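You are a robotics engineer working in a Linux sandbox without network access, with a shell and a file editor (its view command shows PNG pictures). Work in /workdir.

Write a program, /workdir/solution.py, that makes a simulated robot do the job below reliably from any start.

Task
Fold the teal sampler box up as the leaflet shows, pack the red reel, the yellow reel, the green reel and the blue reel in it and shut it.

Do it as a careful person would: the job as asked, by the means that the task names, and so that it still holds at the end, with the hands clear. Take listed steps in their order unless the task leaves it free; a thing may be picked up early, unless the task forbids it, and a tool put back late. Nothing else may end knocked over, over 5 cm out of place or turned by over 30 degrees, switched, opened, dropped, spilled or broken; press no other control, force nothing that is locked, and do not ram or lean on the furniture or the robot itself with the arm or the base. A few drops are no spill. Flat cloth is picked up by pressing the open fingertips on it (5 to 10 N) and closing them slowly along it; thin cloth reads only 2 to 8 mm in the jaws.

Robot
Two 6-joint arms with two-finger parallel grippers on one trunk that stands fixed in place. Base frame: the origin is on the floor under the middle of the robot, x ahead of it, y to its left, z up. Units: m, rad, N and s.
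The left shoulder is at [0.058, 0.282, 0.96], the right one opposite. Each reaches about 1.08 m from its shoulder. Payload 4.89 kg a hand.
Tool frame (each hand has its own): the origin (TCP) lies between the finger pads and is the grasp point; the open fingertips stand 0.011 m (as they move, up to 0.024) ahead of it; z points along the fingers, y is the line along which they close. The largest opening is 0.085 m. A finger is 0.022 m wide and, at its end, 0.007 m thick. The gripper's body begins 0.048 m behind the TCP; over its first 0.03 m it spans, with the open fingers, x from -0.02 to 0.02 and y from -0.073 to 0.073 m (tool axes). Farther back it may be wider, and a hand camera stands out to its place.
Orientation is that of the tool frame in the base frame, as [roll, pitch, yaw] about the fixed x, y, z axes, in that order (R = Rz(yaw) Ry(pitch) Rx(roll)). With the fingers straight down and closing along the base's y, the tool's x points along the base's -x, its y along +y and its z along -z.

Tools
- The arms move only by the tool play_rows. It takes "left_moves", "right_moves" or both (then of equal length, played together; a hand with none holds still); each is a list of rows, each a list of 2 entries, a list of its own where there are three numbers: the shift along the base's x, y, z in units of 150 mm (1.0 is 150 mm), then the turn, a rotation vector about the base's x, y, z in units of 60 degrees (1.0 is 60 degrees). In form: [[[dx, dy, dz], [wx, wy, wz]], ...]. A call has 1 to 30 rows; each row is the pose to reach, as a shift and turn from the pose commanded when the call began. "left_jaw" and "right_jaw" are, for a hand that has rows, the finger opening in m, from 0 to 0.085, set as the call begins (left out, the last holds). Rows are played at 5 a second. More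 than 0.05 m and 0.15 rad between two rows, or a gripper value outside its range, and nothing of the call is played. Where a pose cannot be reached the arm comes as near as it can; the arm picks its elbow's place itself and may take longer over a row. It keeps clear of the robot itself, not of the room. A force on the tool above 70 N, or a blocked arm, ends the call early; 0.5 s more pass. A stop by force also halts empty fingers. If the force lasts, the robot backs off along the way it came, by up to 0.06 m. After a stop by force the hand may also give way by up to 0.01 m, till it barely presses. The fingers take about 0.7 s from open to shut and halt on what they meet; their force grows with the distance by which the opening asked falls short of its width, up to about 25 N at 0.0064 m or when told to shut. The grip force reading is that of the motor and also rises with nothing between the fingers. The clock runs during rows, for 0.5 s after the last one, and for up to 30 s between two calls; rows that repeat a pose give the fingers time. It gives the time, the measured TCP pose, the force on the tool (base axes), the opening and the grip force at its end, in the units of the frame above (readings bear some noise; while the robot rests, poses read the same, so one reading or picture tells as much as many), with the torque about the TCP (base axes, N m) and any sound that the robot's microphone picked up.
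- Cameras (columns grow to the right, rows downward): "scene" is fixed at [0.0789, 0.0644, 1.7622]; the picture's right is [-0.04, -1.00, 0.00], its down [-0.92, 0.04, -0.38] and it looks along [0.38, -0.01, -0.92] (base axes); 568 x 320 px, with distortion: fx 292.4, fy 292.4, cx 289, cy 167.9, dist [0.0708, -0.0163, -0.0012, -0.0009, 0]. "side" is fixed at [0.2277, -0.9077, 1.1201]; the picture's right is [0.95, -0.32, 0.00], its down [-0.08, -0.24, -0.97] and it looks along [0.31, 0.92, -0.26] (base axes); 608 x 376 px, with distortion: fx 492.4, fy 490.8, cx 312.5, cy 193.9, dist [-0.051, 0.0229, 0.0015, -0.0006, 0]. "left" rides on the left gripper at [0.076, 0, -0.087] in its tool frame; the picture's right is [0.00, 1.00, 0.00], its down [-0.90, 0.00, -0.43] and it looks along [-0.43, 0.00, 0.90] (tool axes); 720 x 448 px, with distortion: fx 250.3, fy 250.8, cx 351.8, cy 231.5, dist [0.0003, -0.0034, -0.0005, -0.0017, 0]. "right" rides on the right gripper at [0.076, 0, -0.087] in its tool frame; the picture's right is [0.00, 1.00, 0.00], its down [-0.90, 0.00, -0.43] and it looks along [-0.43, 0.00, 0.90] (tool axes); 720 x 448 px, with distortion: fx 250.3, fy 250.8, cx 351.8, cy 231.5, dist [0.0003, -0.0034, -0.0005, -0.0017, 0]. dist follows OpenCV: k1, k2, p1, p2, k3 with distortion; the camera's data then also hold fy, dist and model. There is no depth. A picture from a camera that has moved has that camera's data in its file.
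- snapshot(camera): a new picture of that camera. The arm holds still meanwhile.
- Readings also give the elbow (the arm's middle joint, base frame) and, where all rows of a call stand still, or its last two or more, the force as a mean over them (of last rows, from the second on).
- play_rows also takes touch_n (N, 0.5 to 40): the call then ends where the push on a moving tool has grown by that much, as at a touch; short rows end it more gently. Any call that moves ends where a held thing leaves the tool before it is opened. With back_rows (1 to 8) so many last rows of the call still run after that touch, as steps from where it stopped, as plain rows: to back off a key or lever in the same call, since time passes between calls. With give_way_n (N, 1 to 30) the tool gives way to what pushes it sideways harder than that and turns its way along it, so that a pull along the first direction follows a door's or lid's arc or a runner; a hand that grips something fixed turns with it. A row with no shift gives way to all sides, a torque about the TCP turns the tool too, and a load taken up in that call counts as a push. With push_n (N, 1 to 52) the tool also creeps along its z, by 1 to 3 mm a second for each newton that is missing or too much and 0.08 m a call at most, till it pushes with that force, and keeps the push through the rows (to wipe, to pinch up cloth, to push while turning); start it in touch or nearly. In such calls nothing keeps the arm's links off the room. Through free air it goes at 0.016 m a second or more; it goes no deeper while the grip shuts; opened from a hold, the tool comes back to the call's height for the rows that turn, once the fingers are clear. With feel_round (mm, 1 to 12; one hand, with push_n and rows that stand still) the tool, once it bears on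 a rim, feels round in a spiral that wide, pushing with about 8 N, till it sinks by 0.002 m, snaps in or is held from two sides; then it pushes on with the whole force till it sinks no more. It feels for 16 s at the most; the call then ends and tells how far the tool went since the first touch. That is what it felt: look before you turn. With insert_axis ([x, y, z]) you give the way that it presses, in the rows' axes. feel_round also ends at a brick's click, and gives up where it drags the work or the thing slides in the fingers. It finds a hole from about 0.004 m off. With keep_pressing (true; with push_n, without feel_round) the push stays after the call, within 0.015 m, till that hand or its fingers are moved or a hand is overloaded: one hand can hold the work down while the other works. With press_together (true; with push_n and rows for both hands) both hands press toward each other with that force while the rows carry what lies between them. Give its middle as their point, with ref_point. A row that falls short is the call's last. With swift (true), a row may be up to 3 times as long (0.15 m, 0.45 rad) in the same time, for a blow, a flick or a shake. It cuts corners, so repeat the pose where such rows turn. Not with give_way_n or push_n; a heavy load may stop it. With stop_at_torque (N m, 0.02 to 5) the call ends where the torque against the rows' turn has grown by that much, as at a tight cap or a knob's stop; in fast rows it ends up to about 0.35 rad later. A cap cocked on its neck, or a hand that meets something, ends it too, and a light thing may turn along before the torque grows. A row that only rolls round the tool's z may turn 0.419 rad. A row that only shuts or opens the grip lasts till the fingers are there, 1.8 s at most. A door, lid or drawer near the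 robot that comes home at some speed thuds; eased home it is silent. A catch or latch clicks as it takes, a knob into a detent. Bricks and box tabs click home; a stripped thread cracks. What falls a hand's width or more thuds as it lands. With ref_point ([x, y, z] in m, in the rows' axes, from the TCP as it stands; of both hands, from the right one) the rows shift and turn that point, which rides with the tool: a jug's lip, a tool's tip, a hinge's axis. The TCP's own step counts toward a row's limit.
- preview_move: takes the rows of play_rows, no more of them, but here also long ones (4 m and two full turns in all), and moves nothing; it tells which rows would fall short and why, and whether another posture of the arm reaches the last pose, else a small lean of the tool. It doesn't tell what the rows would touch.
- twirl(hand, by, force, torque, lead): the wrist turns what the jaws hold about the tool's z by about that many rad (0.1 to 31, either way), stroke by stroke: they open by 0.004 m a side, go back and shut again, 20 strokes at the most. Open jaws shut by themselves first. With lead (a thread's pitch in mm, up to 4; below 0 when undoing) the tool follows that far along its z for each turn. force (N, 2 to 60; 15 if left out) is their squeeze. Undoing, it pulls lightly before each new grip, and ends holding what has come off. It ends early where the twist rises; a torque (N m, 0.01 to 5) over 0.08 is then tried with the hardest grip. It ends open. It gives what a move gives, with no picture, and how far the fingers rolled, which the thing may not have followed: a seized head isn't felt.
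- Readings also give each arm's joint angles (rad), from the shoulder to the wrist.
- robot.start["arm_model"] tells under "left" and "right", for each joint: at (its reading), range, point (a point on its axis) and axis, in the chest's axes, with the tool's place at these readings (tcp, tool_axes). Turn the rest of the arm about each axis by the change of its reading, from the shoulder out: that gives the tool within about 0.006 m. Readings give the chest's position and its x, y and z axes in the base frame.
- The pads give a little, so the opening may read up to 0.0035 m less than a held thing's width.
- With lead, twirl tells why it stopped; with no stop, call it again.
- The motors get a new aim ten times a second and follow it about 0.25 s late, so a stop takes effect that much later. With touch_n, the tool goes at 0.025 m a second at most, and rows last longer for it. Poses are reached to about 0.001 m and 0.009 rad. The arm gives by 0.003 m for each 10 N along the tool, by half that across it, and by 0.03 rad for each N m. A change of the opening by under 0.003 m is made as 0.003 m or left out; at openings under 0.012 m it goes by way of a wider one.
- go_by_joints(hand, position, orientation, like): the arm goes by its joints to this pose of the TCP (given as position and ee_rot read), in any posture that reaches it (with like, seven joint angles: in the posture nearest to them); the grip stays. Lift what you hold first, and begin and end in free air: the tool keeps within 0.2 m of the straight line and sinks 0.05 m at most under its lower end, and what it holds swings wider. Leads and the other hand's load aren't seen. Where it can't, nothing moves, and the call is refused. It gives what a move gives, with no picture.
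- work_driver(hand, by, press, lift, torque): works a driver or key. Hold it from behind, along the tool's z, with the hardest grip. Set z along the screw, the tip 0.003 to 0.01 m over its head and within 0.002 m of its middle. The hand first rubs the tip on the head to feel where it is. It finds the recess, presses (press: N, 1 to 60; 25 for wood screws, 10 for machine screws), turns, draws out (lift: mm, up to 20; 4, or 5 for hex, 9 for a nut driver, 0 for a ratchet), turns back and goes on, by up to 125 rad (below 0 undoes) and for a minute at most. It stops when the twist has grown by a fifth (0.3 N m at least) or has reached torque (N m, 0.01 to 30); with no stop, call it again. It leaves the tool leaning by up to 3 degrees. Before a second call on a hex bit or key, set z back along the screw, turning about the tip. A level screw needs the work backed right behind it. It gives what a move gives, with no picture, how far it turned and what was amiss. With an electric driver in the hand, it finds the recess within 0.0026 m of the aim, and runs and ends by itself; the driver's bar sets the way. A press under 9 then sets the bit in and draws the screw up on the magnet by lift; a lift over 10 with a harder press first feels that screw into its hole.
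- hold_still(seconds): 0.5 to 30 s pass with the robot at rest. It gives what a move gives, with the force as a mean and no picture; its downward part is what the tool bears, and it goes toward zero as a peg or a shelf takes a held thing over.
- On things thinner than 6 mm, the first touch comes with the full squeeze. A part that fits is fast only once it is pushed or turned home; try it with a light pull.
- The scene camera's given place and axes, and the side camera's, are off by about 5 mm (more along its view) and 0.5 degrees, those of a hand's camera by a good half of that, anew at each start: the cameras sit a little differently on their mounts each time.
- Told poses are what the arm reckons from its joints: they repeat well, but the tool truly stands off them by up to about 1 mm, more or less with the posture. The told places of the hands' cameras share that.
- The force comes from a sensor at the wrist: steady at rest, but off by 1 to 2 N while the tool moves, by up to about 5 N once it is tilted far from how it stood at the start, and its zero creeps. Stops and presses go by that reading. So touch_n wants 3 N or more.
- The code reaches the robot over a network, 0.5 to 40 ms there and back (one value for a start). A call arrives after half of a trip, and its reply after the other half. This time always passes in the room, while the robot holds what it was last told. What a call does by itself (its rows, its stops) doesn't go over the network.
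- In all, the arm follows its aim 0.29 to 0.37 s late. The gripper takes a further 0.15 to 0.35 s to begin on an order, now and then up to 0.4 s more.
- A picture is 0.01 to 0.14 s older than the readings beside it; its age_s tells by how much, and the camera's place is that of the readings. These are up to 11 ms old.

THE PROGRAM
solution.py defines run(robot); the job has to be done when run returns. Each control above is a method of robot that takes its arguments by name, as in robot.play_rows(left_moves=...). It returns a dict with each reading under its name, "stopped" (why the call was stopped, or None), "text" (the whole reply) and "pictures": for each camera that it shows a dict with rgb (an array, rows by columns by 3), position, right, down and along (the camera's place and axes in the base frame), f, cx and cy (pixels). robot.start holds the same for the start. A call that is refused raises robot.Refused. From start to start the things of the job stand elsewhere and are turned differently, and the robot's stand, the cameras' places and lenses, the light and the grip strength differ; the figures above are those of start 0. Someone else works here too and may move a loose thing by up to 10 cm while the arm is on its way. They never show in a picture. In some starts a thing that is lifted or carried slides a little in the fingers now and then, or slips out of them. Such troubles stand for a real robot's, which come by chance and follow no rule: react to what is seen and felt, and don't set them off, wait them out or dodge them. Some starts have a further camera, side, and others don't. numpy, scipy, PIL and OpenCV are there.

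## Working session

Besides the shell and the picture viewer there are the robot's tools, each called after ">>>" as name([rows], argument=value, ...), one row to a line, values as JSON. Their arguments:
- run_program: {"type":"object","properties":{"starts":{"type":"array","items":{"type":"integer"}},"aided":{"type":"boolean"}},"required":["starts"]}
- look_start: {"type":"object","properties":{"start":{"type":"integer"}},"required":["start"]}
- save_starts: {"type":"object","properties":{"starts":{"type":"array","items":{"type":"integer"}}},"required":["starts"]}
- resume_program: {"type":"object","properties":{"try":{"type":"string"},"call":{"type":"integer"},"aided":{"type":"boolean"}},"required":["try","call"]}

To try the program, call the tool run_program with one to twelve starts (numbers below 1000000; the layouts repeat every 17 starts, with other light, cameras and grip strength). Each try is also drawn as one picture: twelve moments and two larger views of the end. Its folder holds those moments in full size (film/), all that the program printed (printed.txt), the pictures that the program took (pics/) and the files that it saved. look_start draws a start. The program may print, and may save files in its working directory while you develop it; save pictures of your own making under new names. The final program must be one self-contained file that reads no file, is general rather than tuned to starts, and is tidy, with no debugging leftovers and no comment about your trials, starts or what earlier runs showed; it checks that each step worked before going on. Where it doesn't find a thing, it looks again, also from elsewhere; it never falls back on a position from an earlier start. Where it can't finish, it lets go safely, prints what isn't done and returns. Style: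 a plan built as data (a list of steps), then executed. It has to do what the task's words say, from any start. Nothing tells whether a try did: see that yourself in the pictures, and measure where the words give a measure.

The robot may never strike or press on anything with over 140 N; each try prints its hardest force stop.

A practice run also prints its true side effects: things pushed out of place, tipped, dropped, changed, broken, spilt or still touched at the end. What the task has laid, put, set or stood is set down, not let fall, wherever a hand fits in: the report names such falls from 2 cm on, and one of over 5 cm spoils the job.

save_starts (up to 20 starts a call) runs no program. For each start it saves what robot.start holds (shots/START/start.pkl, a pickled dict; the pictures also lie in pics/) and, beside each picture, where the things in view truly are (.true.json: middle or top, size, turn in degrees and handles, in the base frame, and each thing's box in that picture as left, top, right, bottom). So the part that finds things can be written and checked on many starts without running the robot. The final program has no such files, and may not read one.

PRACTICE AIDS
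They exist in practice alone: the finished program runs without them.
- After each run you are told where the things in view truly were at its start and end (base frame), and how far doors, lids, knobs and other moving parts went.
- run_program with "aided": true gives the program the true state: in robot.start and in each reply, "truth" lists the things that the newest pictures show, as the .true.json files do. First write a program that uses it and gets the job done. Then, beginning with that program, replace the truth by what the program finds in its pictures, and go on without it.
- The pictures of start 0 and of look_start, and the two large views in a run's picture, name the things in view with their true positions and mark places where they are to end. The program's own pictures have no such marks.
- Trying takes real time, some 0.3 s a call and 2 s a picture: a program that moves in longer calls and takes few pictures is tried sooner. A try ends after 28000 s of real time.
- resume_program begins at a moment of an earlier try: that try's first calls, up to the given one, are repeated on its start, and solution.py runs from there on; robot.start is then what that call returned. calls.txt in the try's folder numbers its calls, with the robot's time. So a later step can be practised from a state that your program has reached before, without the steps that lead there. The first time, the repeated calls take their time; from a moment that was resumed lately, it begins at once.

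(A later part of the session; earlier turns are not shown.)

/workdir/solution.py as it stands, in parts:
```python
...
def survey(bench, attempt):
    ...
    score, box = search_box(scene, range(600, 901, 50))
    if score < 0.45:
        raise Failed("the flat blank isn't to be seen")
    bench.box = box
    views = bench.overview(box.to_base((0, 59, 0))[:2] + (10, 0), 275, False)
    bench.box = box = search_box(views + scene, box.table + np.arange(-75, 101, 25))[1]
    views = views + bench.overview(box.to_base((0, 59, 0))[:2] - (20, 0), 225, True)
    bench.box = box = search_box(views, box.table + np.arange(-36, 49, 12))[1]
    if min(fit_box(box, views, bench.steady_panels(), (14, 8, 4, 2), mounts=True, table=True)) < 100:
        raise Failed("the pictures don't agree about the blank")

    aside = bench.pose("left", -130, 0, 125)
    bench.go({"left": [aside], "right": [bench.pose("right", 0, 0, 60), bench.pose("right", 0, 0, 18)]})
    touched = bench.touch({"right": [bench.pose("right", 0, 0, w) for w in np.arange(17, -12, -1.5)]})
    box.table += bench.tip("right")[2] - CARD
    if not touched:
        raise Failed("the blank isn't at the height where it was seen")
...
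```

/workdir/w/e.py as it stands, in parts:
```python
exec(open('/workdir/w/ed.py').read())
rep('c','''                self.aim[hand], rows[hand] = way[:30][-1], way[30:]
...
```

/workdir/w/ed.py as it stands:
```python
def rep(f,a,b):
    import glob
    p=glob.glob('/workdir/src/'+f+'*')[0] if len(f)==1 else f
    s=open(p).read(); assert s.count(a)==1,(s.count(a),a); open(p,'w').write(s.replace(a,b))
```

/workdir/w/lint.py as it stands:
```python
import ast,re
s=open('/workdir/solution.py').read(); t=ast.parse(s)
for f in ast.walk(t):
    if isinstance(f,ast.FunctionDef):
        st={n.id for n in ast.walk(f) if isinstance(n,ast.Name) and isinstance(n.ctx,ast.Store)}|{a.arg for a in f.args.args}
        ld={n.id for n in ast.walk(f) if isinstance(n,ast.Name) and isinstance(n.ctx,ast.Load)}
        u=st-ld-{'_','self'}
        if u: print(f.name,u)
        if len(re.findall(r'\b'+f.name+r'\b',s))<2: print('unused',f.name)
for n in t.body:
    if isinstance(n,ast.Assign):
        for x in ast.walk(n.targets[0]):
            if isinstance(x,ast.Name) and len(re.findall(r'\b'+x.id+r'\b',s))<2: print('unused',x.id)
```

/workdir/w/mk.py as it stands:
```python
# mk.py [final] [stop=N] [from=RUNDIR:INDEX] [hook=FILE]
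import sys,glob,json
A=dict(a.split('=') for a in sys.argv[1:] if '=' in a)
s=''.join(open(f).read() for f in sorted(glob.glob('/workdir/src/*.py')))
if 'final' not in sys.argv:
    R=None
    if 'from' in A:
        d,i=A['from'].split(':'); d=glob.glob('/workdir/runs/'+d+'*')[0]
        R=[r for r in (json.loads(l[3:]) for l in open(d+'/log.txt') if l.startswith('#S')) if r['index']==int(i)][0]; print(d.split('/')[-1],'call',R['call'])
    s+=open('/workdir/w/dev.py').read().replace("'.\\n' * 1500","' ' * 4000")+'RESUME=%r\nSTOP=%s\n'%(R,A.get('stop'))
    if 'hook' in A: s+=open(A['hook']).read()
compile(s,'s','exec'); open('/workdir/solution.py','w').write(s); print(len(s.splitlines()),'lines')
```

```bash
cd /workdir && python3 - <<'E'
exec(open('/workdir/w/ed.py').read())
rep('d','mounts=True, table=True)) < 100:','mounts=True, table=True)) < 150:')
E
python3 w/mk.py final && python3 w/lint.py; awk 'length>120' solution.py; cp solution.py bak/final_058.py; diff bak/final_056.py solution.py | grep -c '^[<>]'
```

```text
1346 lines
make_room {'attempt'}
raise_back {'attempt'}
shut_lid {'attempt'}
unused run
42
```

>>> run_program(starts=[1047,1048,1049,1050,1051,1052,1053,1054,1055,1056,1057,1058])

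```text
start 1047: the program ran to its end; ended at 464 s after 229 calls; force stops 0; side effects: none; picture: runs/058_start1047/film.png
truly, at the start (base frame, m): teal sampler box middle [0.535, -0.027, 0.746], turned -97.0 degrees; red reel middle [0.4, 0.194, 0.761], turned 107.0 degrees; teal sampler box inside top [0.536, -0.027, 0.748], turned -97.0 degrees; yellow reel middle [0.484, 0.179, 0.761], turned -53.0 degrees; green reel middle [0.637, 0.146, 0.761], turned -119.0 degrees; blue reel middle [0.752, 0.207, 0.761], turned -59.0 degrees; end board middle [0.48, 0.26, 0.765], turned 0.0 degrees; show tray middle [0.541, 0.41, 0.757], turned -90.0 degrees; end board middle [0.665, 0.26, 0.765], turned 0.0 degrees; corner post middle [0.72, 0.335, 0.768], turned -90.0 degrees; corner post middle [0.72, 0.385, 0.768], turned -90.0 degrees; teal sampler box right side middle [0.522, -0.131, 0.746], turned to 0.0 degrees (shut 90.0, open 0.0); corner post middle [0.72, 0.435, 0.768], turned -90.0 degrees; teal sampler box right back ear middle [0.614, -0.142, 0.746], turned to 0.0 degrees (shut 90.0, open 0.0); teal sampler box back wall middle [0.628, -0.039, 0.746], turned to -0.0 degrees (shut 90.0, open 0.0); teal sampler box right front ear middle [0.426, -0.118, 0.746], turned to -0.0 degrees (shut 90.0, open 0.0)
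truly, at the end (base frame, m): teal sampler box middle [0.541, -0.016, 0.746], turned -96.0 degrees; red reel middle [0.513, -0.047, 0.764], turned 146.0 degrees; teal sampler box inside top [0.543, -0.017, 0.748], turned -96.0 degrees; yellow reel middle [0.569, -0.053, 0.764], turned -14.0 degrees; green reel middle [0.52, 0.018, 0.764], turned -80.0 degrees; blue reel middle [0.577, 0.013, 0.764], turned -20.0 degrees; teal sampler box left lid wing middle [0.553, 0.058, 0.775], turned to 95.7 degrees (shut 90.0, open 0.0); teal sampler box left side middle [0.549, 0.065, 0.769], turned to 89.1 degrees (shut 90.0, open 0.0); teal sampler box right lid wing middle [0.538, -0.092, 0.775], turned to 95.2 degrees (shut 90.0, open 0.0); teal sampler box right back ear middle [0.603, -0.079, 0.769], turned to 89.3 degrees (shut 90.0, open 0.0); teal sampler box right side middle [0.533, -0.098, 0.769], turned to 89.1 degrees (shut 90.0, open 0.0); teal sampler box left back ear middle [0.615, 0.033, 0.769], turned to 89.3 degrees (shut 90.0, open 0.0); teal sampler box lid middle [0.548, -0.017, 0.791], turned to 92.8 degrees (shut 90.0, open 0.0); teal sampler box back wall middle [0.613, -0.024, 0.769], turned to 87.2 degrees (shut 90.0, open 0.0); teal sampler box left front ear middle [0.478, 0.044, 0.769], turned to 89.6 degrees (shut 90.0, open 0.0); teal sampler box wall top middle [0.473, -0.009, 0.792], turned to 87.4 degrees (shut 90.0, open 0.0)
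truly, parts that move: teal sampler box right side turns from 90 (shut) to 0 (open) degrees: 0 at the start, 0 to 152.7 on the way, 89.1 at the end; teal sampler box right back ear turns from 90 (shut) to 0 (open) degrees: 0 at the start, -52.2 to 165.3 on the way, 89.3 at the end; teal sampler box back wall turns from 90 (shut) to 0 (open) degrees: -0 at the start, -0.6 to 90.6 on the way, 87.2 at the end; teal sampler box right front ear turns from 90 (shut) to 0 (open) degrees: -0 at the start, -52.2 to 155.5 on the way, 89.6 at the end; teal sampler box left back ear turns from 90 (shut) to 0 (open) degrees: 0 at the start, -53.9 to 170.6 on the way, 89.3 at the end; teal sampler box left side turns from 90 (shut) to 0 (open) degrees: 0 at the start, 0 to 153.2 on the way, 89.1 at the end; teal sampler box right lid wing turns from 90 (shut) to 0 (open) degrees: 0 at the start, 0 to 171.8 on the way, 95.2 at the end; teal sampler box left lid wing turns from 90 (shut) to 0 (open) degrees: 0 at the start, 0 to 172 on the way, 95.7 at the end
The box is folded, packed and shut.

start 1048: the program ran to its end; ended at 428 s after 219 calls; force stops 0; side effects: none; picture: runs/058_start1048/film.png
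truly, at the start (base frame, m): teal sampler box middle [0.457, -0.102, 0.746], turned -87.0 degrees; red reel middle [0.317, 0.085, 0.761], turned -84.0 degrees; teal sampler box inside top [0.459, -0.102, 0.748], turned -87.0 degrees; yellow reel middle [0.399, 0.051, 0.761], turned -68.0 degrees; green reel middle [0.523, 0.087, 0.761], turned -80.0 degrees; blue reel middle [0.605, 0.101, 0.761], turned 54.0 degrees; corner post middle [0.62, 0.285, 0.768], turned -90.0 degrees; corner post middle [0.62, 0.335, 0.768], turned -90.0 degrees; corner post middle [0.62, 0.235, 0.768], turned -90.0 degrees; corner post middle [0.62, 0.385, 0.768], turned -90.0 degrees; end board middle [0.565, 0.16, 0.765], turned 0.0 degrees; side rail middle [0.67, 0.31, 0.753], turned -90.0 degrees; teal sampler box right lid wing middle [0.647, -0.187, 0.746], turned to 0.0 degrees (shut 90.0, open 0.0); show tray middle [0.441, 0.31, 0.757], turned -90.0 degrees; teal sampler box right back ear middle [0.556, -0.202, 0.746], turned to 0.0 degrees (shut 90.0, open 0.0); teal sampler box lid middle [0.64, -0.094, 0.746], turned to 0.0 degrees (shut 90.0, open 0.0)
truly, at the end (base frame, m): teal sampler box middle [0.44, -0.104, 0.746], turned -86.0 degrees; red reel middle [0.419, -0.138, 0.764], turned -35.0 degrees; teal sampler box inside top [0.442, -0.104, 0.748], turned -86.0 degrees; yellow reel middle [0.475, -0.135, 0.764], turned -20.0 degrees; green reel middle [0.415, -0.073, 0.764], turned -55.0 degrees; blue reel middle [0.471, -0.068, 0.764], turned 102.0 degrees; teal sampler box right lid wing middle [0.45, -0.18, 0.775], turned to 94.1 degrees (shut 90.0, open 0.0); teal sampler box left lid wing middle [0.439, -0.028, 0.775], turned to 93.2 degrees (shut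 90.0, open 0.0); teal sampler box right side middle [0.446, -0.186, 0.769], turned to 89.2 degrees (shut 90.0, open 0.0); teal sampler box left back ear middle [0.505, -0.043, 0.769], turned to 89.3 degrees (shut 90.0, open 0.0); teal sampler box right back ear middle [0.512, -0.156, 0.769], turned to 89.3 degrees (shut 90.0, open 0.0); teal sampler box left side middle [0.434, -0.023, 0.769], turned to 89.2 degrees (shut 90.0, open 0.0); teal sampler box lid middle [0.447, -0.104, 0.792], turned to 92.5 degrees (shut 90.0, open 0.0); teal sampler box back wall middle [0.513, -0.099, 0.769], turned to 87.2 degrees (shut 90.0, open 0.0); teal sampler box right front ear middle [0.376, -0.162, 0.769], turned to 89.6 degrees (shut 90.0, open 0.0); teal sampler box wall top middle [0.372, -0.109, 0.792], turned to 88.7 degrees (shut 90.0, open 0.0)
truly, parts that move: teal sampler box right lid wing turns from 90 (shut) to 0 (open) degrees: 0 at the start, 0 to 169.3 on the way, 94.1 at the end; teal sampler box right back ear turns from 90 (shut) to 0 (open) degrees: 0 at the start, -55.7 to 167 on the way, 89.3 at the end; teal sampler box lid turns from 90 (shut) to 0 (open) degrees: 0 at the start, -2.6 to 92.5 on the way, 92.5 at the end; teal sampler box left back ear turns from 90 (shut) to 0 (open) degrees: 0 at the start, -45.1 to 168.1 on the way, 89.3 at the end; teal sampler box back wall turns from 90 (shut) to 0 (open) degrees: -0 at the start, -0.6 to 90.6 on the way, 87.2 at the end; teal sampler box right side turns from 90 (shut) to 0 (open) degrees: 0 at the start, 0 to 153.7 on the way, 89.2 at the end; teal sampler box left side turns from 90 (shut) to 0 (open) degrees: 0 at the start, 0 to 150.8 on the way, 89.2 at the end; teal sampler box left lid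 wing turns from 90 (shut) to 0 (open) degrees: 0 at the start, 0 to 168 on the way, 93.2 at the end
The box is folded, packed and shut.

start 1049: the program ran to its end; ended at 470 s after 240 calls; force stops 0; side effects: none; picture: runs/058_start1049/film.png
truly, at the start (base frame, m): teal sampler box middle [0.344, -0.108, 0.746], turned -102.0 degrees; red reel middle [0.245, 0.096, 0.761], turned 162.0 degrees; teal sampler box inside top [0.346, -0.108, 0.748], turned -102.0 degrees; yellow reel middle [0.359, 0.107, 0.761], turned 148.0 degrees; green reel middle [0.464, 0.103, 0.761], turned -115.0 degrees; blue reel middle [0.595, 0.073, 0.761], turned -103.0 degrees; teal sampler box lid flap middle [0.606, -0.164, 0.746], turned to 0.0 degrees (shut 90.0, open 0.0); teal sampler box right lid wing middle [0.506, -0.239, 0.746], turned to 0.0 degrees (shut 90.0, open 0.0); corner post middle [0.57, 0.235, 0.768], turned -90.0 degrees; corner post middle [0.57, 0.285, 0.768], turned -90.0 degrees; teal sampler box lid middle [0.523, -0.146, 0.746], turned to -0.0 degrees (shut 90.0, open 0.0); end board middle [0.515, 0.16, 0.765], turned 0.0 degrees; corner post middle [0.57, 0.335, 0.768], turned -90.0 degrees; side rail middle [0.62, 0.31, 0.753], turned -90.0 degrees; light switch rocker middle [0.886, -0.2, 1.143], turned to 7.0 degrees (shut -7.0, open 7.0); side rail middle [0.668, 0.31, 0.753], turned -90.0 degrees
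truly, at the end (base frame, m): teal sampler box middle [0.4, -0.11, 0.746], turned -103.0 degrees; red reel middle [0.369, -0.137, 0.764], turned -166.0 degrees; teal sampler box inside top [0.402, -0.111, 0.748], turned -103.0 degrees; yellow reel middle [0.423, -0.149, 0.764], turned -85.0 degrees; green reel middle [0.382, -0.072, 0.764], turned -82.0 degrees; blue reel middle [0.438, -0.084, 0.764], turned -71.0 degrees; teal sampler box left lid wing middle [0.421, -0.037, 0.775], turned to 93.4 degrees (shut 90.0, open 0.0); teal sampler box right back ear middle [0.454, -0.18, 0.769], turned to 89.3 degrees (shut 90.0, open 0.0); teal sampler box left side middle [0.418, -0.03, 0.769], turned to 89.4 degrees (shut 90.0, open 0.0); teal sampler box right lid wing middle [0.388, -0.185, 0.775], turned to 94.1 degrees (shut 90.0, open 0.0); teal sampler box right side middle [0.382, -0.19, 0.769], turned to 89.4 degrees (shut 90.0, open 0.0); teal sampler box left back ear middle [0.479, -0.07, 0.769], turned to 89.3 degrees (shut 90.0, open 0.0); teal sampler box lid middle [0.407, -0.112, 0.791], turned to 92.8 degrees (shut 90.0, open 0.0); teal sampler box back wall middle [0.471, -0.126, 0.769], turned to 87.2 degrees (shut 90.0, open 0.0); teal sampler box left front ear middle [0.345, -0.043, 0.769], turned to 89.6 degrees (shut 90.0, open 0.0); teal sampler box wall top middle [0.333, -0.095, 0.792], turned to 90.3 degrees (shut 90.0, open 0.0)
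truly, parts that move: teal sampler box lid flap turns from 90 (shut) to 0 (open) degrees: 0 at the start, 0 to 126.3 on the way, 86.7 at the end; teal sampler box right lid wing turns from 90 (shut) to 0 (open) degrees: 0 at the start, -0.1 to 169.6 on the way, 94.1 at the end; teal sampler box lid turns from 90 (shut) to 0 (open) degrees: -0 at the start, -1.6 to 92.8 on the way, 92.8 at the end; light switch rocker turns from -7 (shut) to 7 (open) degrees: 7 at the start, 7 to 7 on the way, 7 at the end; teal sampler box right back ear turns from 90 (shut) to 0 (open) degrees: 0 at the start, -58 to 166.8 on the way, 89.3 at the end; teal sampler box left back ear turns from 90 (shut) to 0 (open) degrees: 0 at the start, -51.7 to 166.9 on the way, 89.3 at the end; teal sampler box left side turns from 90 (shut) to 0 (open) degrees: 0 at the start, 0 to 152.6 on the way, 89.4 at the end; teal sampler box right side turns from 90 (shut) to 0 (open) degrees: 0 at the start, 0 to 154.4 on the way, 89.4 at the end
pack the yellow reel: the reel isn't in the fingers
The box is folded, packed and shut.

start 1050: the program ran to its end; ended at 421 s after 214 calls; force stops 0; side effects: none; picture: runs/058_start1050/film.png
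truly, at the start (base frame, m): teal sampler box middle [0.446, -0.078, 0.746], turned -107.0 degrees; red reel middle [0.291, 0.062, 0.761], turned 123.0 degrees; teal sampler box inside top [0.448, -0.079, 0.748], turned -107.0 degrees; yellow reel middle [0.416, 0.085, 0.761], turned 101.0 degrees; green reel middle [0.504, 0.095, 0.761], turned -108.0 degrees; blue reel middle [0.6, 0.058, 0.761], turned -113.0 degrees; end board middle [0.565, 0.16, 0.765], turned 0.0 degrees; corner post middle [0.62, 0.235, 0.768], turned -90.0 degrees; corner post middle [0.62, 0.285, 0.768], turned -90.0 degrees; teal sampler box right back ear middle [0.505, -0.205, 0.746], turned to 0.0 degrees (shut 90.0, open 0.0); corner post middle [0.62, 0.335, 0.768], turned -90.0 degrees; teal sampler box right lid wing middle [0.597, -0.222, 0.746], turned to 0.0 degrees (shut 90.0, open 0.0); teal sampler box back wall middle [0.536, -0.106, 0.746], turned to -0.0 degrees (shut 90.0, open 0.0); teal sampler box right side middle [0.416, -0.178, 0.746], turned to 0.0 degrees (shut 90.0, open 0.0); side rail middle [0.67, 0.31, 0.753], turned -90.0 degrees; teal sampler box lid middle [0.621, -0.132, 0.746], turned to -0.0 degrees (shut 90.0, open 0.0)
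truly, at the end (base frame, m): teal sampler box middle [0.449, -0.084, 0.746], turned -105.0 degrees; red reel middle [0.418, -0.11, 0.764], turned 153.0 degrees; teal sampler box inside top [0.451, -0.085, 0.748], turned -105.0 degrees; yellow reel middle [0.472, -0.123, 0.764], turned 131.0 degrees; green reel middle [0.434, -0.045, 0.764], turned -77.0 degrees; blue reel middle [0.489, -0.06, 0.764], turned -59.0 degrees; teal sampler box left lid wing middle [0.473, -0.012, 0.775], turned to 92.6 degrees (shut 90.0, open 0.0); teal sampler box right back ear middle [0.501, -0.156, 0.769], turned to 89.3 degrees (shut 90.0, open 0.0); teal sampler box left side middle [0.47, -0.005, 0.769], turned to 89.0 degrees (shut 90.0, open 0.0); teal sampler box right lid wing middle [0.434, -0.158, 0.776], turned to 94.3 degrees (shut 90.0, open 0.0); teal sampler box right side middle [0.428, -0.163, 0.769], turned to 89.0 degrees (shut 90.0, open 0.0); teal sampler box lid middle [0.456, -0.086, 0.792], turned to 92.1 degrees (shut 90.0, open 0.0); teal sampler box left back ear middle [0.53, -0.047, 0.769], turned to 89.3 degrees (shut 90.0, open 0.0); teal sampler box back wall middle [0.52, -0.103, 0.769], turned to 87.1 degrees (shut 90.0, open 0.0); teal sampler box left front ear middle [0.397, -0.015, 0.769], turned to 89.6 degrees (shut 90.0, open 0.0); teal sampler box wall top middle [0.383, -0.067, 0.792], turned to 84.2 degrees (shut 90.0, open 0.0)
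truly, parts that move: teal sampler box right back ear turns from 90 (shut) to 0 (open) degrees: 0 at the start, -54.8 to 164.6 on the way, 89.3 at the end; teal sampler box right lid wing turns from 90 (shut) to 0 (open) degrees: 0 at the start, 0 to 170.4 on the way, 94.3 at the end; teal sampler box back wall turns from 90 (shut) to 0 (open) degrees: -0 at the start, -0.6 to 90.6 on the way, 87.1 at the end; teal sampler box right side turns from 90 (shut) to 0 (open) degrees: 0 at the start, 0 to 153.4 on the way, 89 at the end; teal sampler box lid turns from 90 (shut) to 0 (open) degrees: -0 at the start, -1.2 to 92.1 on the way, 92.1 at the end; teal sampler box left side turns from 90 (shut) to 0 (open) degrees: -0 at the start, -0 to 150.1 on the way, 89 at the end; teal sampler box left back ear turns from 90 (shut) to 0 (open) degrees: 0 at the start, -42.4 to 167.7 on the way, 89.3 at the end; teal sampler box left front ear turns from 90 (shut) to 0 (open) degrees: -0 at the start, -42.4 to 158.3 on the way, 89.6 at the end
The box is folded, packed and shut.

start 1051: the program ran to its end; ended at 511 s after 257 calls; force stops 0; side effects: none; picture: runs/058_start1051/film.png
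truly, at the start (base frame, m): teal sampler box middle [0.426, -0.18, 0.746], turned -106.0 degrees; red reel middle [0.295, 0.013, 0.761], turned -83.0 degrees; teal sampler box inside top [0.427, -0.181, 0.748], turned -106.0 degrees; yellow reel middle [0.382, 0.003, 0.761], turned 134.0 degrees; green reel middle [0.614, -0.004, 0.761], turned -55.0 degrees; blue reel middle [0.461, 0.001, 0.761], turned -80.0 degrees; corner post middle [0.57, 0.185, 0.768], turned -90.0 degrees; corner post middle [0.57, 0.135, 0.768], turned -90.0 degrees; corner post middle [0.57, 0.235, 0.768], turned -90.0 degrees; light switch rocker middle [0.886, -0.3, 1.143], turned to 7.0 degrees (shut -7.0, open 7.0); end board middle [0.515, 0.06, 0.765], turned 0.0 degrees; teal sampler box lid flap middle [0.683, -0.253, 0.746], turned to 0.0 degrees (shut 90.0, open 0.0); side rail middle [0.62, 0.21, 0.753], turned -90.0 degrees; corner post middle [0.57, 0.285, 0.768], turned -90.0 degrees; teal sampler box right lid wing middle [0.579, -0.321, 0.746], turned to 0.0 degrees (shut 90.0, open 0.0); side rail middle [0.668, 0.21, 0.753], turned -90.0 degrees
truly, at the end (base frame, m): teal sampler box middle [0.401, -0.182, 0.746], turned -105.0 degrees; red reel middle [0.37, -0.207, 0.764], turned -53.0 degrees; teal sampler box inside top [0.403, -0.183, 0.748], turned -105.0 degrees; yellow reel middle [0.424, -0.222, 0.764], turned 164.0 degrees; green reel middle [0.388, -0.144, 0.764], turned -34.0 degrees; blue reel middle [0.441, -0.158, 0.764], turned -45.0 degrees; teal sampler box left lid wing middle [0.425, -0.11, 0.775], turned to 92.9 degrees (shut 90.0, open 0.0); teal sampler box right back ear middle [0.453, -0.254, 0.769], turned to 89.4 degrees (shut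 90.0, open 0.0); teal sampler box left side middle [0.422, -0.103, 0.769], turned to 89.6 degrees (shut 90.0, open 0.0); teal sampler box right lid wing middle [0.386, -0.256, 0.775], turned to 94.6 degrees (shut 90.0, open 0.0); teal sampler box right side middle [0.38, -0.261, 0.769], turned to 89.6 degrees (shut 90.0, open 0.0); teal sampler box lid middle [0.408, -0.184, 0.792], turned to 92.4 degrees (shut 90.0, open 0.0); teal sampler box left back ear middle [0.482, -0.146, 0.769], turned to 89.4 degrees (shut 90.0, open 0.0); teal sampler box back wall middle [0.471, -0.201, 0.769], turned to 87.2 degrees (shut 90.0, open 0.0); teal sampler box left front ear middle [0.349, -0.113, 0.769], turned to 89.6 degrees (shut 90.0, open 0.0); teal sampler box wall top middle [0.335, -0.164, 0.791], turned to 91.7 degrees (shut 90.0, open 0.0)
truly, parts that move: light switch rocker turns from -7 (shut) to 7 (open) degrees: 7 at the start, 7 to 7 on the way, 7 at the end; teal sampler box lid flap turns from 90 (shut) to 0 (open) degrees: 0 at the start, 0 to 124.3 on the way, 87 at the end; teal sampler box right lid wing turns from 90 (shut) to 0 (open) degrees: 0 at the start, 0 to 170.9 on the way, 94.6 at the end; teal sampler box left back ear turns from 90 (shut) to 0 (open) degrees: 0 at the start, -40.2 to 166.9 on the way, 89.4 at the end; teal sampler box right back ear turns from 90 (shut) to 0 (open) degrees: 0 at the start, -59.2 to 166.2 on the way, 89.4 at the end; teal sampler box left side turns from 90 (shut) to 0 (open) degrees: 0 at the start, 0 to 149.6 on the way, 89.6 at the end; teal sampler box back wall turns from 90 (shut) to 0 (open) degrees: -0 at the start, -0.6 to 90.6 on the way, 87.2 at the end; teal sampler box left lid wing turns from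 90 (shut) to 0 (open) degrees: 0 at the start, 0 to 167.2 on the way, 92.9 at the end
pack the green reel: the reel slipped out of the fingers
pack the green reel: the reel isn't in the fingers
The box is folded, packed and shut.

start 1052: the program ran to its end; ended at 451 s after 215 calls; force stops 0; side effects: none; picture: runs/058_start1052/film.png
truly, at the start (base frame, m): teal sampler box middle [0.543, -0.143, 0.746], turned -120.0 degrees; red reel middle [0.357, 0.037, 0.761], turned -32.0 degrees; teal sampler box inside top [0.544, -0.144, 0.748], turned -120.0 degrees; yellow reel middle [0.434, 0.049, 0.761], turned -90.0 degrees; green reel middle [0.549, 0.054, 0.761], turned 4.0 degrees; blue reel middle [0.696, -0.028, 0.761], turned -66.0 degrees; teal sampler box back wall middle [0.625, -0.19, 0.746], turned to -0.0 degrees (shut 90.0, open 0.0); teal sampler box right back ear middle [0.572, -0.28, 0.746], turned to 0.0 degrees (shut 90.0, open 0.0); teal sampler box right side middle [0.491, -0.234, 0.746], turned to 0.0 degrees (shut 90.0, open 0.0); corner post middle [0.67, 0.285, 0.768], turned -90.0 degrees; teal sampler box lid middle [0.702, -0.234, 0.746], turned to -0.0 degrees (shut 90.0, open 0.0); teal sampler box right lid wing middle [0.658, -0.317, 0.746], turned to 0.0 degrees (shut 90.0, open 0.0); corner post middle [0.67, 0.235, 0.768], turned -90.0 degrees; corner post middle [0.67, 0.335, 0.768], turned -90.0 degrees; corner post middle [0.67, 0.185, 0.768], turned -90.0 degrees; teal sampler box left back ear middle [0.676, -0.1, 0.746], turned to 0.0 degrees (shut 90.0, open 0.0)
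truly, at the end (base frame, m): teal sampler box middle [0.537, -0.145, 0.746], turned -119.0 degrees; red reel middle [0.5, -0.162, 0.764], turned -17.0 degrees; teal sampler box inside top [0.538, -0.146, 0.748], turned -119.0 degrees; yellow reel middle [0.549, -0.19, 0.764], turned -74.0 degrees; green reel middle [0.531, -0.105, 0.764], turned 44.0 degrees; blue reel middle [0.581, -0.132, 0.764], turned -26.0 degrees; teal sampler box left lid wing middle [0.577, -0.081, 0.774], turned to 95.4 degrees (shut 90.0, open 0.0); teal sampler box right back ear middle [0.57, -0.228, 0.769], turned to 89.3 degrees (shut 90.0, open 0.0); teal sampler box left side middle [0.576, -0.073, 0.769], turned to 89.2 degrees (shut 90.0, open 0.0); teal sampler box back wall middle [0.6, -0.18, 0.769], turned to 87.2 degrees (shut 90.0, open 0.0); teal sampler box right lid wing middle [0.504, -0.214, 0.774], turned to 94.2 degrees (shut 90.0, open 0.0); teal sampler box lid middle [0.543, -0.149, 0.791], turned to 92.9 degrees (shut 90.0, open 0.0); teal sampler box left front ear middle [0.502, -0.066, 0.769], turned to 89.6 degrees (shut 90.0, open 0.0); teal sampler box right side middle [0.497, -0.217, 0.769], turned to 89.2 degrees (shut 90.0, open 0.0); teal sampler box left back ear middle [0.624, -0.129, 0.769], turned to 89.3 degrees (shut 90.0, open 0.0); teal sampler box wall top middle [0.477, -0.112, 0.792], turned to 88.3 degrees (shut 90.0, open 0.0)
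truly, parts that move: teal sampler box back wall turns from 90 (shut) to 0 (open) degrees: -0 at the start, -0.7 to 90.5 on the way, 87.2 at the end; teal sampler box right back ear turns from 90 (shut) to 0 (open) degrees: 0 at the start, -52 to 168.2 on the way, 89.3 at the end; teal sampler box right side turns from 90 (shut) to 0 (open) degrees: 0 at the start, 0 to 152.6 on the way, 89.2 at the end; teal sampler box lid turns from 90 (shut) to 0 (open) degrees: -0 at the start, -1 to 92.9 on the way, 92.9 at the end; teal sampler box right lid wing turns from 90 (shut) to 0 (open) degrees: 0 at the start, -0.2 to 169.8 on the way, 94.2 at the end; teal sampler box left back ear turns from 90 (shut) to 0 (open) degrees: 0 at the start, -47 to 169.5 on the way, 89.3 at the end; teal sampler box left side turns from 90 (shut) to 0 (open) degrees: 0 at the start, 0 to 151.3 on the way, 89.2 at the end; teal sampler box left front ear turns from 90 (shut) to 0 (open) degrees: -0 at the start, -47.1 to 159 on the way, 89.6 at the end
The box is folded, packed and shut.

start 1053: the program ran to its end; ended at 443 s after 224 calls; force stops 0; side effects: none; picture: runs/058_start1053/film.png
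truly, at the start (base frame, m): teal sampler box middle [0.47, -0.077, 0.746], turned -83.0 degrees; red reel middle [0.376, 0.097, 0.761], turned 93.0 degrees; teal sampler box inside top [0.472, -0.077, 0.748], turned -83.0 degrees; yellow reel middle [0.305, 0.037, 0.761], turned 20.0 degrees; green reel middle [0.516, 0.104, 0.761], turned -107.0 degrees; blue reel middle [0.603, 0.106, 0.761], turned 3.0 degrees; show tray leaflet middle [0.854, 0.425, 0.884], turned -90.0 degrees; corner post middle [0.62, 0.335, 0.768], turned -90.0 degrees; corner post middle [0.62, 0.385, 0.768], turned -90.0 degrees; side rail middle [0.718, 0.31, 0.753], turned -90.0 degrees; side rail middle [0.67, 0.31, 0.753], turned -90.0 degrees; teal sampler box right back ear middle [0.576, -0.169, 0.746], turned to 0.0 degrees (shut 90.0, open 0.0); corner post middle [0.62, 0.285, 0.768], turned -90.0 degrees; teal sampler box right side middle [0.483, -0.18, 0.746], turned to 0.0 degrees (shut 90.0, open 0.0); corner post middle [0.62, 0.235, 0.768], turned -90.0 degrees; teal sampler box right lid wing middle [0.666, -0.147, 0.746], turned to 0.0 degrees (shut 90.0, open 0.0)
truly, at the end (base frame, m): teal sampler box middle [0.433, -0.095, 0.746], turned -81.0 degrees; red reel middle [0.414, -0.131, 0.764], turned 147.0 degrees; teal sampler box inside top [0.434, -0.094, 0.748], turned -81.0 degrees; yellow reel middle [0.471, -0.121, 0.764], turned 74.0 degrees; green reel middle [0.405, -0.065, 0.764], turned -77.0 degrees; blue reel middle [0.46, -0.056, 0.764], turned 81.0 degrees; teal sampler box right lid wing middle [0.449, -0.169, 0.775], turned to 94.0 degrees (shut 90.0, open 0.0); teal sampler box left back ear middle [0.491, -0.028, 0.769], turned to 89.3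 degrees (shut 90.0, open 0.0); teal sampler box right side middle [0.446, -0.175, 0.769], turned to 89.2 degrees (shut 90.0, open 0.0); teal sampler box left lid wing middle [0.425, -0.019, 0.775], turned to 94.8 degrees (shut 90.0, open 0.0); teal sampler box left side middle [0.42, -0.014, 0.769], turned to 89.2 degrees (shut 90.0, open 0.0); teal sampler box right back ear middle [0.509, -0.139, 0.769], turned to 89.3 degrees (shut 90.0, open 0.0); teal sampler box lid middle [0.44, -0.093, 0.792], turned to 92.7 degrees (shut 90.0, open 0.0); teal sampler box back wall middle [0.504, -0.083, 0.769], turned to 87.2 degrees (shut 90.0, open 0.0); teal sampler box right front ear middle [0.373, -0.158, 0.769], turned to 89.6 degrees (shut 90.0, open 0.0); teal sampler box wall top middle [0.365, -0.105, 0.792], turned to 89.2 degrees (shut 90.0, open 0.0)
truly, parts that move: teal sampler box right back ear turns from 90 (shut) to 0 (open) degrees: 0 at the start, -53.3 to 166 on the way, 89.3 at the end; teal sampler box right side turns from 90 (shut) to 0 (open) degrees: 0 at the start, 0 to 153 on the way, 89.2 at the end; teal sampler box right lid wing turns from 90 (shut) to 0 (open) degrees: 0 at the start, 0 to 169.2 on the way, 94 at the end; teal sampler box left back ear turns from 90 (shut) to 0 (open) degrees: 0 at the start, -52.1 to 169 on the way, 89.3 at the end; teal sampler box left lid wing turns from 90 (shut) to 0 (open) degrees: 0 at the start, 0 to 170.8 on the way, 94.8 at the end; teal sampler box left side turns from 90 (shut) to 0 (open) degrees: 0 at the start, 0 to 152.7 on the way, 89.2 at the end; teal sampler box back wall turns from 90 (shut) to 0 (open) degrees: -0 at the start, -0.6 to 90.6 on the way, 87.2 at the end; teal sampler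 box lid turns from 90 (shut) to 0 (open) degrees: 0 at the start, -3.6 to 92.7 on the way, 92.7 at the end
The box is folded, packed and shut.

start 1054: the program ran to its end; ended at 438 s after 222 calls; force stops 0; side effects: none; picture: runs/058_start1054/film.png
truly, at the start (base frame, m): teal sampler box middle [0.426, -0.114, 0.746], turned -89.0 degrees; red reel middle [0.243, -0.002, 0.761], turned 136.0 degrees; teal sampler box inside top [0.428, -0.114, 0.748], turned -89.0 degrees; yellow reel middle [0.314, 0.056, 0.761], turned -95.0 degrees; green reel middle [0.459, 0.056, 0.761], turned -83.0 degrees; blue reel middle [0.562, 0.034, 0.761], turned -47.0 degrees; side rail middle [0.668, 0.26, 0.753], turned -90.0 degrees; side rail middle [0.62, 0.26, 0.753], turned -90.0 degrees; show tray leaflet middle [0.804, 0.375, 0.884], turned -90.0 degrees; corner post middle [0.57, 0.235, 0.768], turned -90.0 degrees; corner post middle [0.57, 0.285, 0.768], turned -90.0 degrees; corner post middle [0.57, 0.185, 0.768], turned -90.0 degrees; corner post middle [0.57, 0.335, 0.768], turned -90.0 degrees; light switch rocker middle [0.886, -0.25, 1.143], turned to 7.0 degrees (shut -7.0, open 7.0); end board middle [0.515, 0.11, 0.765], turned 0.0 degrees; teal sampler box right lid wing middle [0.614, -0.204, 0.746], turned to 0.0 degrees (shut 90.0, open 0.0)
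truly, at the end (base frame, m): teal sampler box middle [0.387, -0.146, 0.746], turned -87.0 degrees; red reel middle [0.367, -0.18, 0.764], turned -176.0 degrees; teal sampler box inside top [0.389, -0.146, 0.748], turned -87.0 degrees; yellow reel middle [0.423, -0.177, 0.764], turned -47.0 degrees; green reel middle [0.364, -0.114, 0.764], turned -59.0 degrees; blue reel middle [0.42, -0.11, 0.764], turned 26.0 degrees; teal sampler box right lid wing middle [0.395, -0.221, 0.775], turned to 94.7 degrees (shut 90.0, open 0.0); teal sampler box left lid wing middle [0.387, -0.07, 0.775], turned to 93.4 degrees (shut 90.0, open 0.0); teal sampler box right side middle [0.392, -0.228, 0.769], turned to 89.2 degrees (shut 90.0, open 0.0); teal sampler box left back ear middle [0.452, -0.086, 0.769], turned to 89.3 degrees (shut 90.0, open 0.0); teal sampler box right back ear middle [0.459, -0.199, 0.769], turned to 89.3 degrees (shut 90.0, open 0.0); teal sampler box left side middle [0.382, -0.065, 0.769], turned to 89.2 degrees (shut 90.0, open 0.0); teal sampler box lid middle [0.394, -0.146, 0.792], turned to 92.6 degrees (shut 90.0, open 0.0); teal sampler box back wall middle [0.46, -0.142, 0.769], turned to 87.2 degrees (shut 90.0, open 0.0); teal sampler box right front ear middle [0.322, -0.203, 0.769], turned to 89.6 degrees (shut 90.0, open 0.0); teal sampler box wall top middle [0.318, -0.15, 0.792], turned to 88.5 degrees (shut 90.0, open 0.0)
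truly, parts that move: light switch rocker turns from -7 (shut) to 7 (open) degrees: 7 at the start, 7 to 7 on the way, 7 at the end; teal sampler box right lid wing turns from 90 (shut) to 0 (open) degrees: 0 at the start, 0 to 170.7 on the way, 94.7 at the end; teal sampler box left back ear turns from 90 (shut) to 0 (open) degrees: 0 at the start, -47.3 to 168.1 on the way, 89.3 at the end; teal sampler box right back ear turns from 90 (shut) to 0 (open) degrees: 0 at the start, -57.7 to 164.5 on the way, 89.3 at the end; teal sampler box right side turns from 90 (shut) to 0 (open) degrees: 0 at the start, 0 to 154.3 on the way, 89.2 at the end; teal sampler box left side turns from 90 (shut) to 0 (open) degrees: 0 at the start, 0 to 151.3 on the way, 89.2 at the end; teal sampler box left lid wing turns from 90 (shut) to 0 (open) degrees: 0 at the start, 0 to 168.5 on the way, 93.4 at the end; teal sampler box back wall turns from 90 (shut) to 0 (open) degrees: -0 at the start, -0.7 to 90.5 on the way, 87.2 at the end
The box is folded, packed and shut.

start 1055: the program ran to its end; ended at 455 s after 229 calls; force stops 0; side effects: none; picture: runs/058_start1055/film.png
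truly, at the start (base frame, m): teal sampler box middle [0.546, -0.007, 0.746], turned -96.0 degrees; red reel middle [0.444, 0.173, 0.761], turned -43.0 degrees; teal sampler box inside top [0.548, -0.007, 0.748], turned -96.0 degrees; yellow reel middle [0.782, 0.162, 0.761], turned 96.0 degrees; green reel middle [0.605, 0.197, 0.761], turned -83.0 degrees; blue reel middle [0.691, 0.139, 0.761], turned -107.0 degrees; show tray middle [0.541, 0.41, 0.757], turned -90.0 degrees; corner post middle [0.72, 0.385, 0.768], turned -90.0 degrees; end board middle [0.48, 0.26, 0.765], turned 0.0 degrees; end board middle [0.665, 0.26, 0.765], turned 0.0 degrees; corner post middle [0.72, 0.435, 0.768], turned -90.0 degrees; corner post middle [0.72, 0.335, 0.768], turned -90.0 degrees; corner post middle [0.72, 0.485, 0.768], turned -90.0 degrees; teal sampler box right back ear middle [0.629, -0.12, 0.746], turned to 0.0 degrees (shut 90.0, open 0.0); teal sampler box right side middle [0.535, -0.111, 0.746], turned to 0.0 degrees (shut 90.0, open 0.0); side rail middle [0.77, 0.41, 0.753], turned -90.0 degrees
truly, at the end (base frame, m): teal sampler box middle [0.538, -0.007, 0.746], turned -95.0 degrees; red reel middle [0.509, -0.038, 0.764], turned -3.0 degrees; teal sampler box inside top [0.54, -0.007, 0.748], turned -95.0 degrees; yellow reel middle [0.565, -0.044, 0.764], turned 136.0 degrees; green reel middle [0.518, 0.029, 0.764], turned -43.0 degrees; blue reel middle [0.573, 0.023, 0.764], turned -68.0 degrees; teal sampler box left lid wing middle [0.549, 0.068, 0.775], turned to 95.3 degrees (shut 90.0, open 0.0); teal sampler box right lid wing middle [0.535, -0.083, 0.775], turned to 93.4 degrees (shut 90.0, open 0.0); teal sampler box right back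 ear middle [0.601, -0.07, 0.769], turned to 89.3 degrees (shut 90.0, open 0.0); teal sampler box left side middle [0.546, 0.074, 0.769], turned to 89.1 degrees (shut 90.0, open 0.0); teal sampler box right side middle [0.53, -0.089, 0.769], turned to 89.1 degrees (shut 90.0, open 0.0); teal sampler box left back ear middle [0.611, 0.043, 0.769], turned to 89.3 degrees (shut 90.0, open 0.0); teal sampler box lid middle [0.545, -0.008, 0.792], turned to 92.5 degrees (shut 90.0, open 0.0); teal sampler box back wall middle [0.61, -0.014, 0.769], turned to 87.2 degrees (shut 90.0, open 0.0); teal sampler box left front ear middle [0.475, 0.052, 0.769], turned to 89.6 degrees (shut 90.0, open 0.0); teal sampler box wall top middle [0.47, -0.001, 0.792], turned to 88.2 degrees (shut 90.0, open 0.0)
truly, parts that move: teal sampler box right back ear turns from 90 (shut) to 0 (open) degrees: 0 at the start, -52.6 to 166.8 on the way, 89.3 at the end; teal sampler box right side turns from 90 (shut) to 0 (open) degrees: 0 at the start, 0 to 152.8 on the way, 89.1 at the end; teal sampler box left back ear turns from 90 (shut) to 0 (open) degrees: 0 at the start, -51 to 166.8 on the way, 89.3 at the end; teal sampler box left side turns from 90 (shut) to 0 (open) degrees: 0 at the start, 0 to 152.4 on the way, 89.1 at the end; teal sampler box back wall turns from 90 (shut) to 0 (open) degrees: -0 at the start, -0.8 to 90.5 on the way, 87.2 at the end; teal sampler box right lid wing turns from 90 (shut) to 0 (open) degrees: 0 at the start, 0 to 167.7 on the way, 93.4 at the end; teal sampler box left lid wing turns from 90 (shut) to 0 (open) degrees: 0 at the start, 0 to 171.8 on the way, 95.3 at the end; teal sampler box lid turns from 90 (shut) to 0 (open) degrees: 0 at the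 start, -1.9 to 92.5 on the way, 92.5 at the end
The box is folded, packed and shut.

start 1056: the program ran to its end; ended at 480 s after 242 calls; force stops 0; side effects: none; picture: runs/058_start1056/film.png
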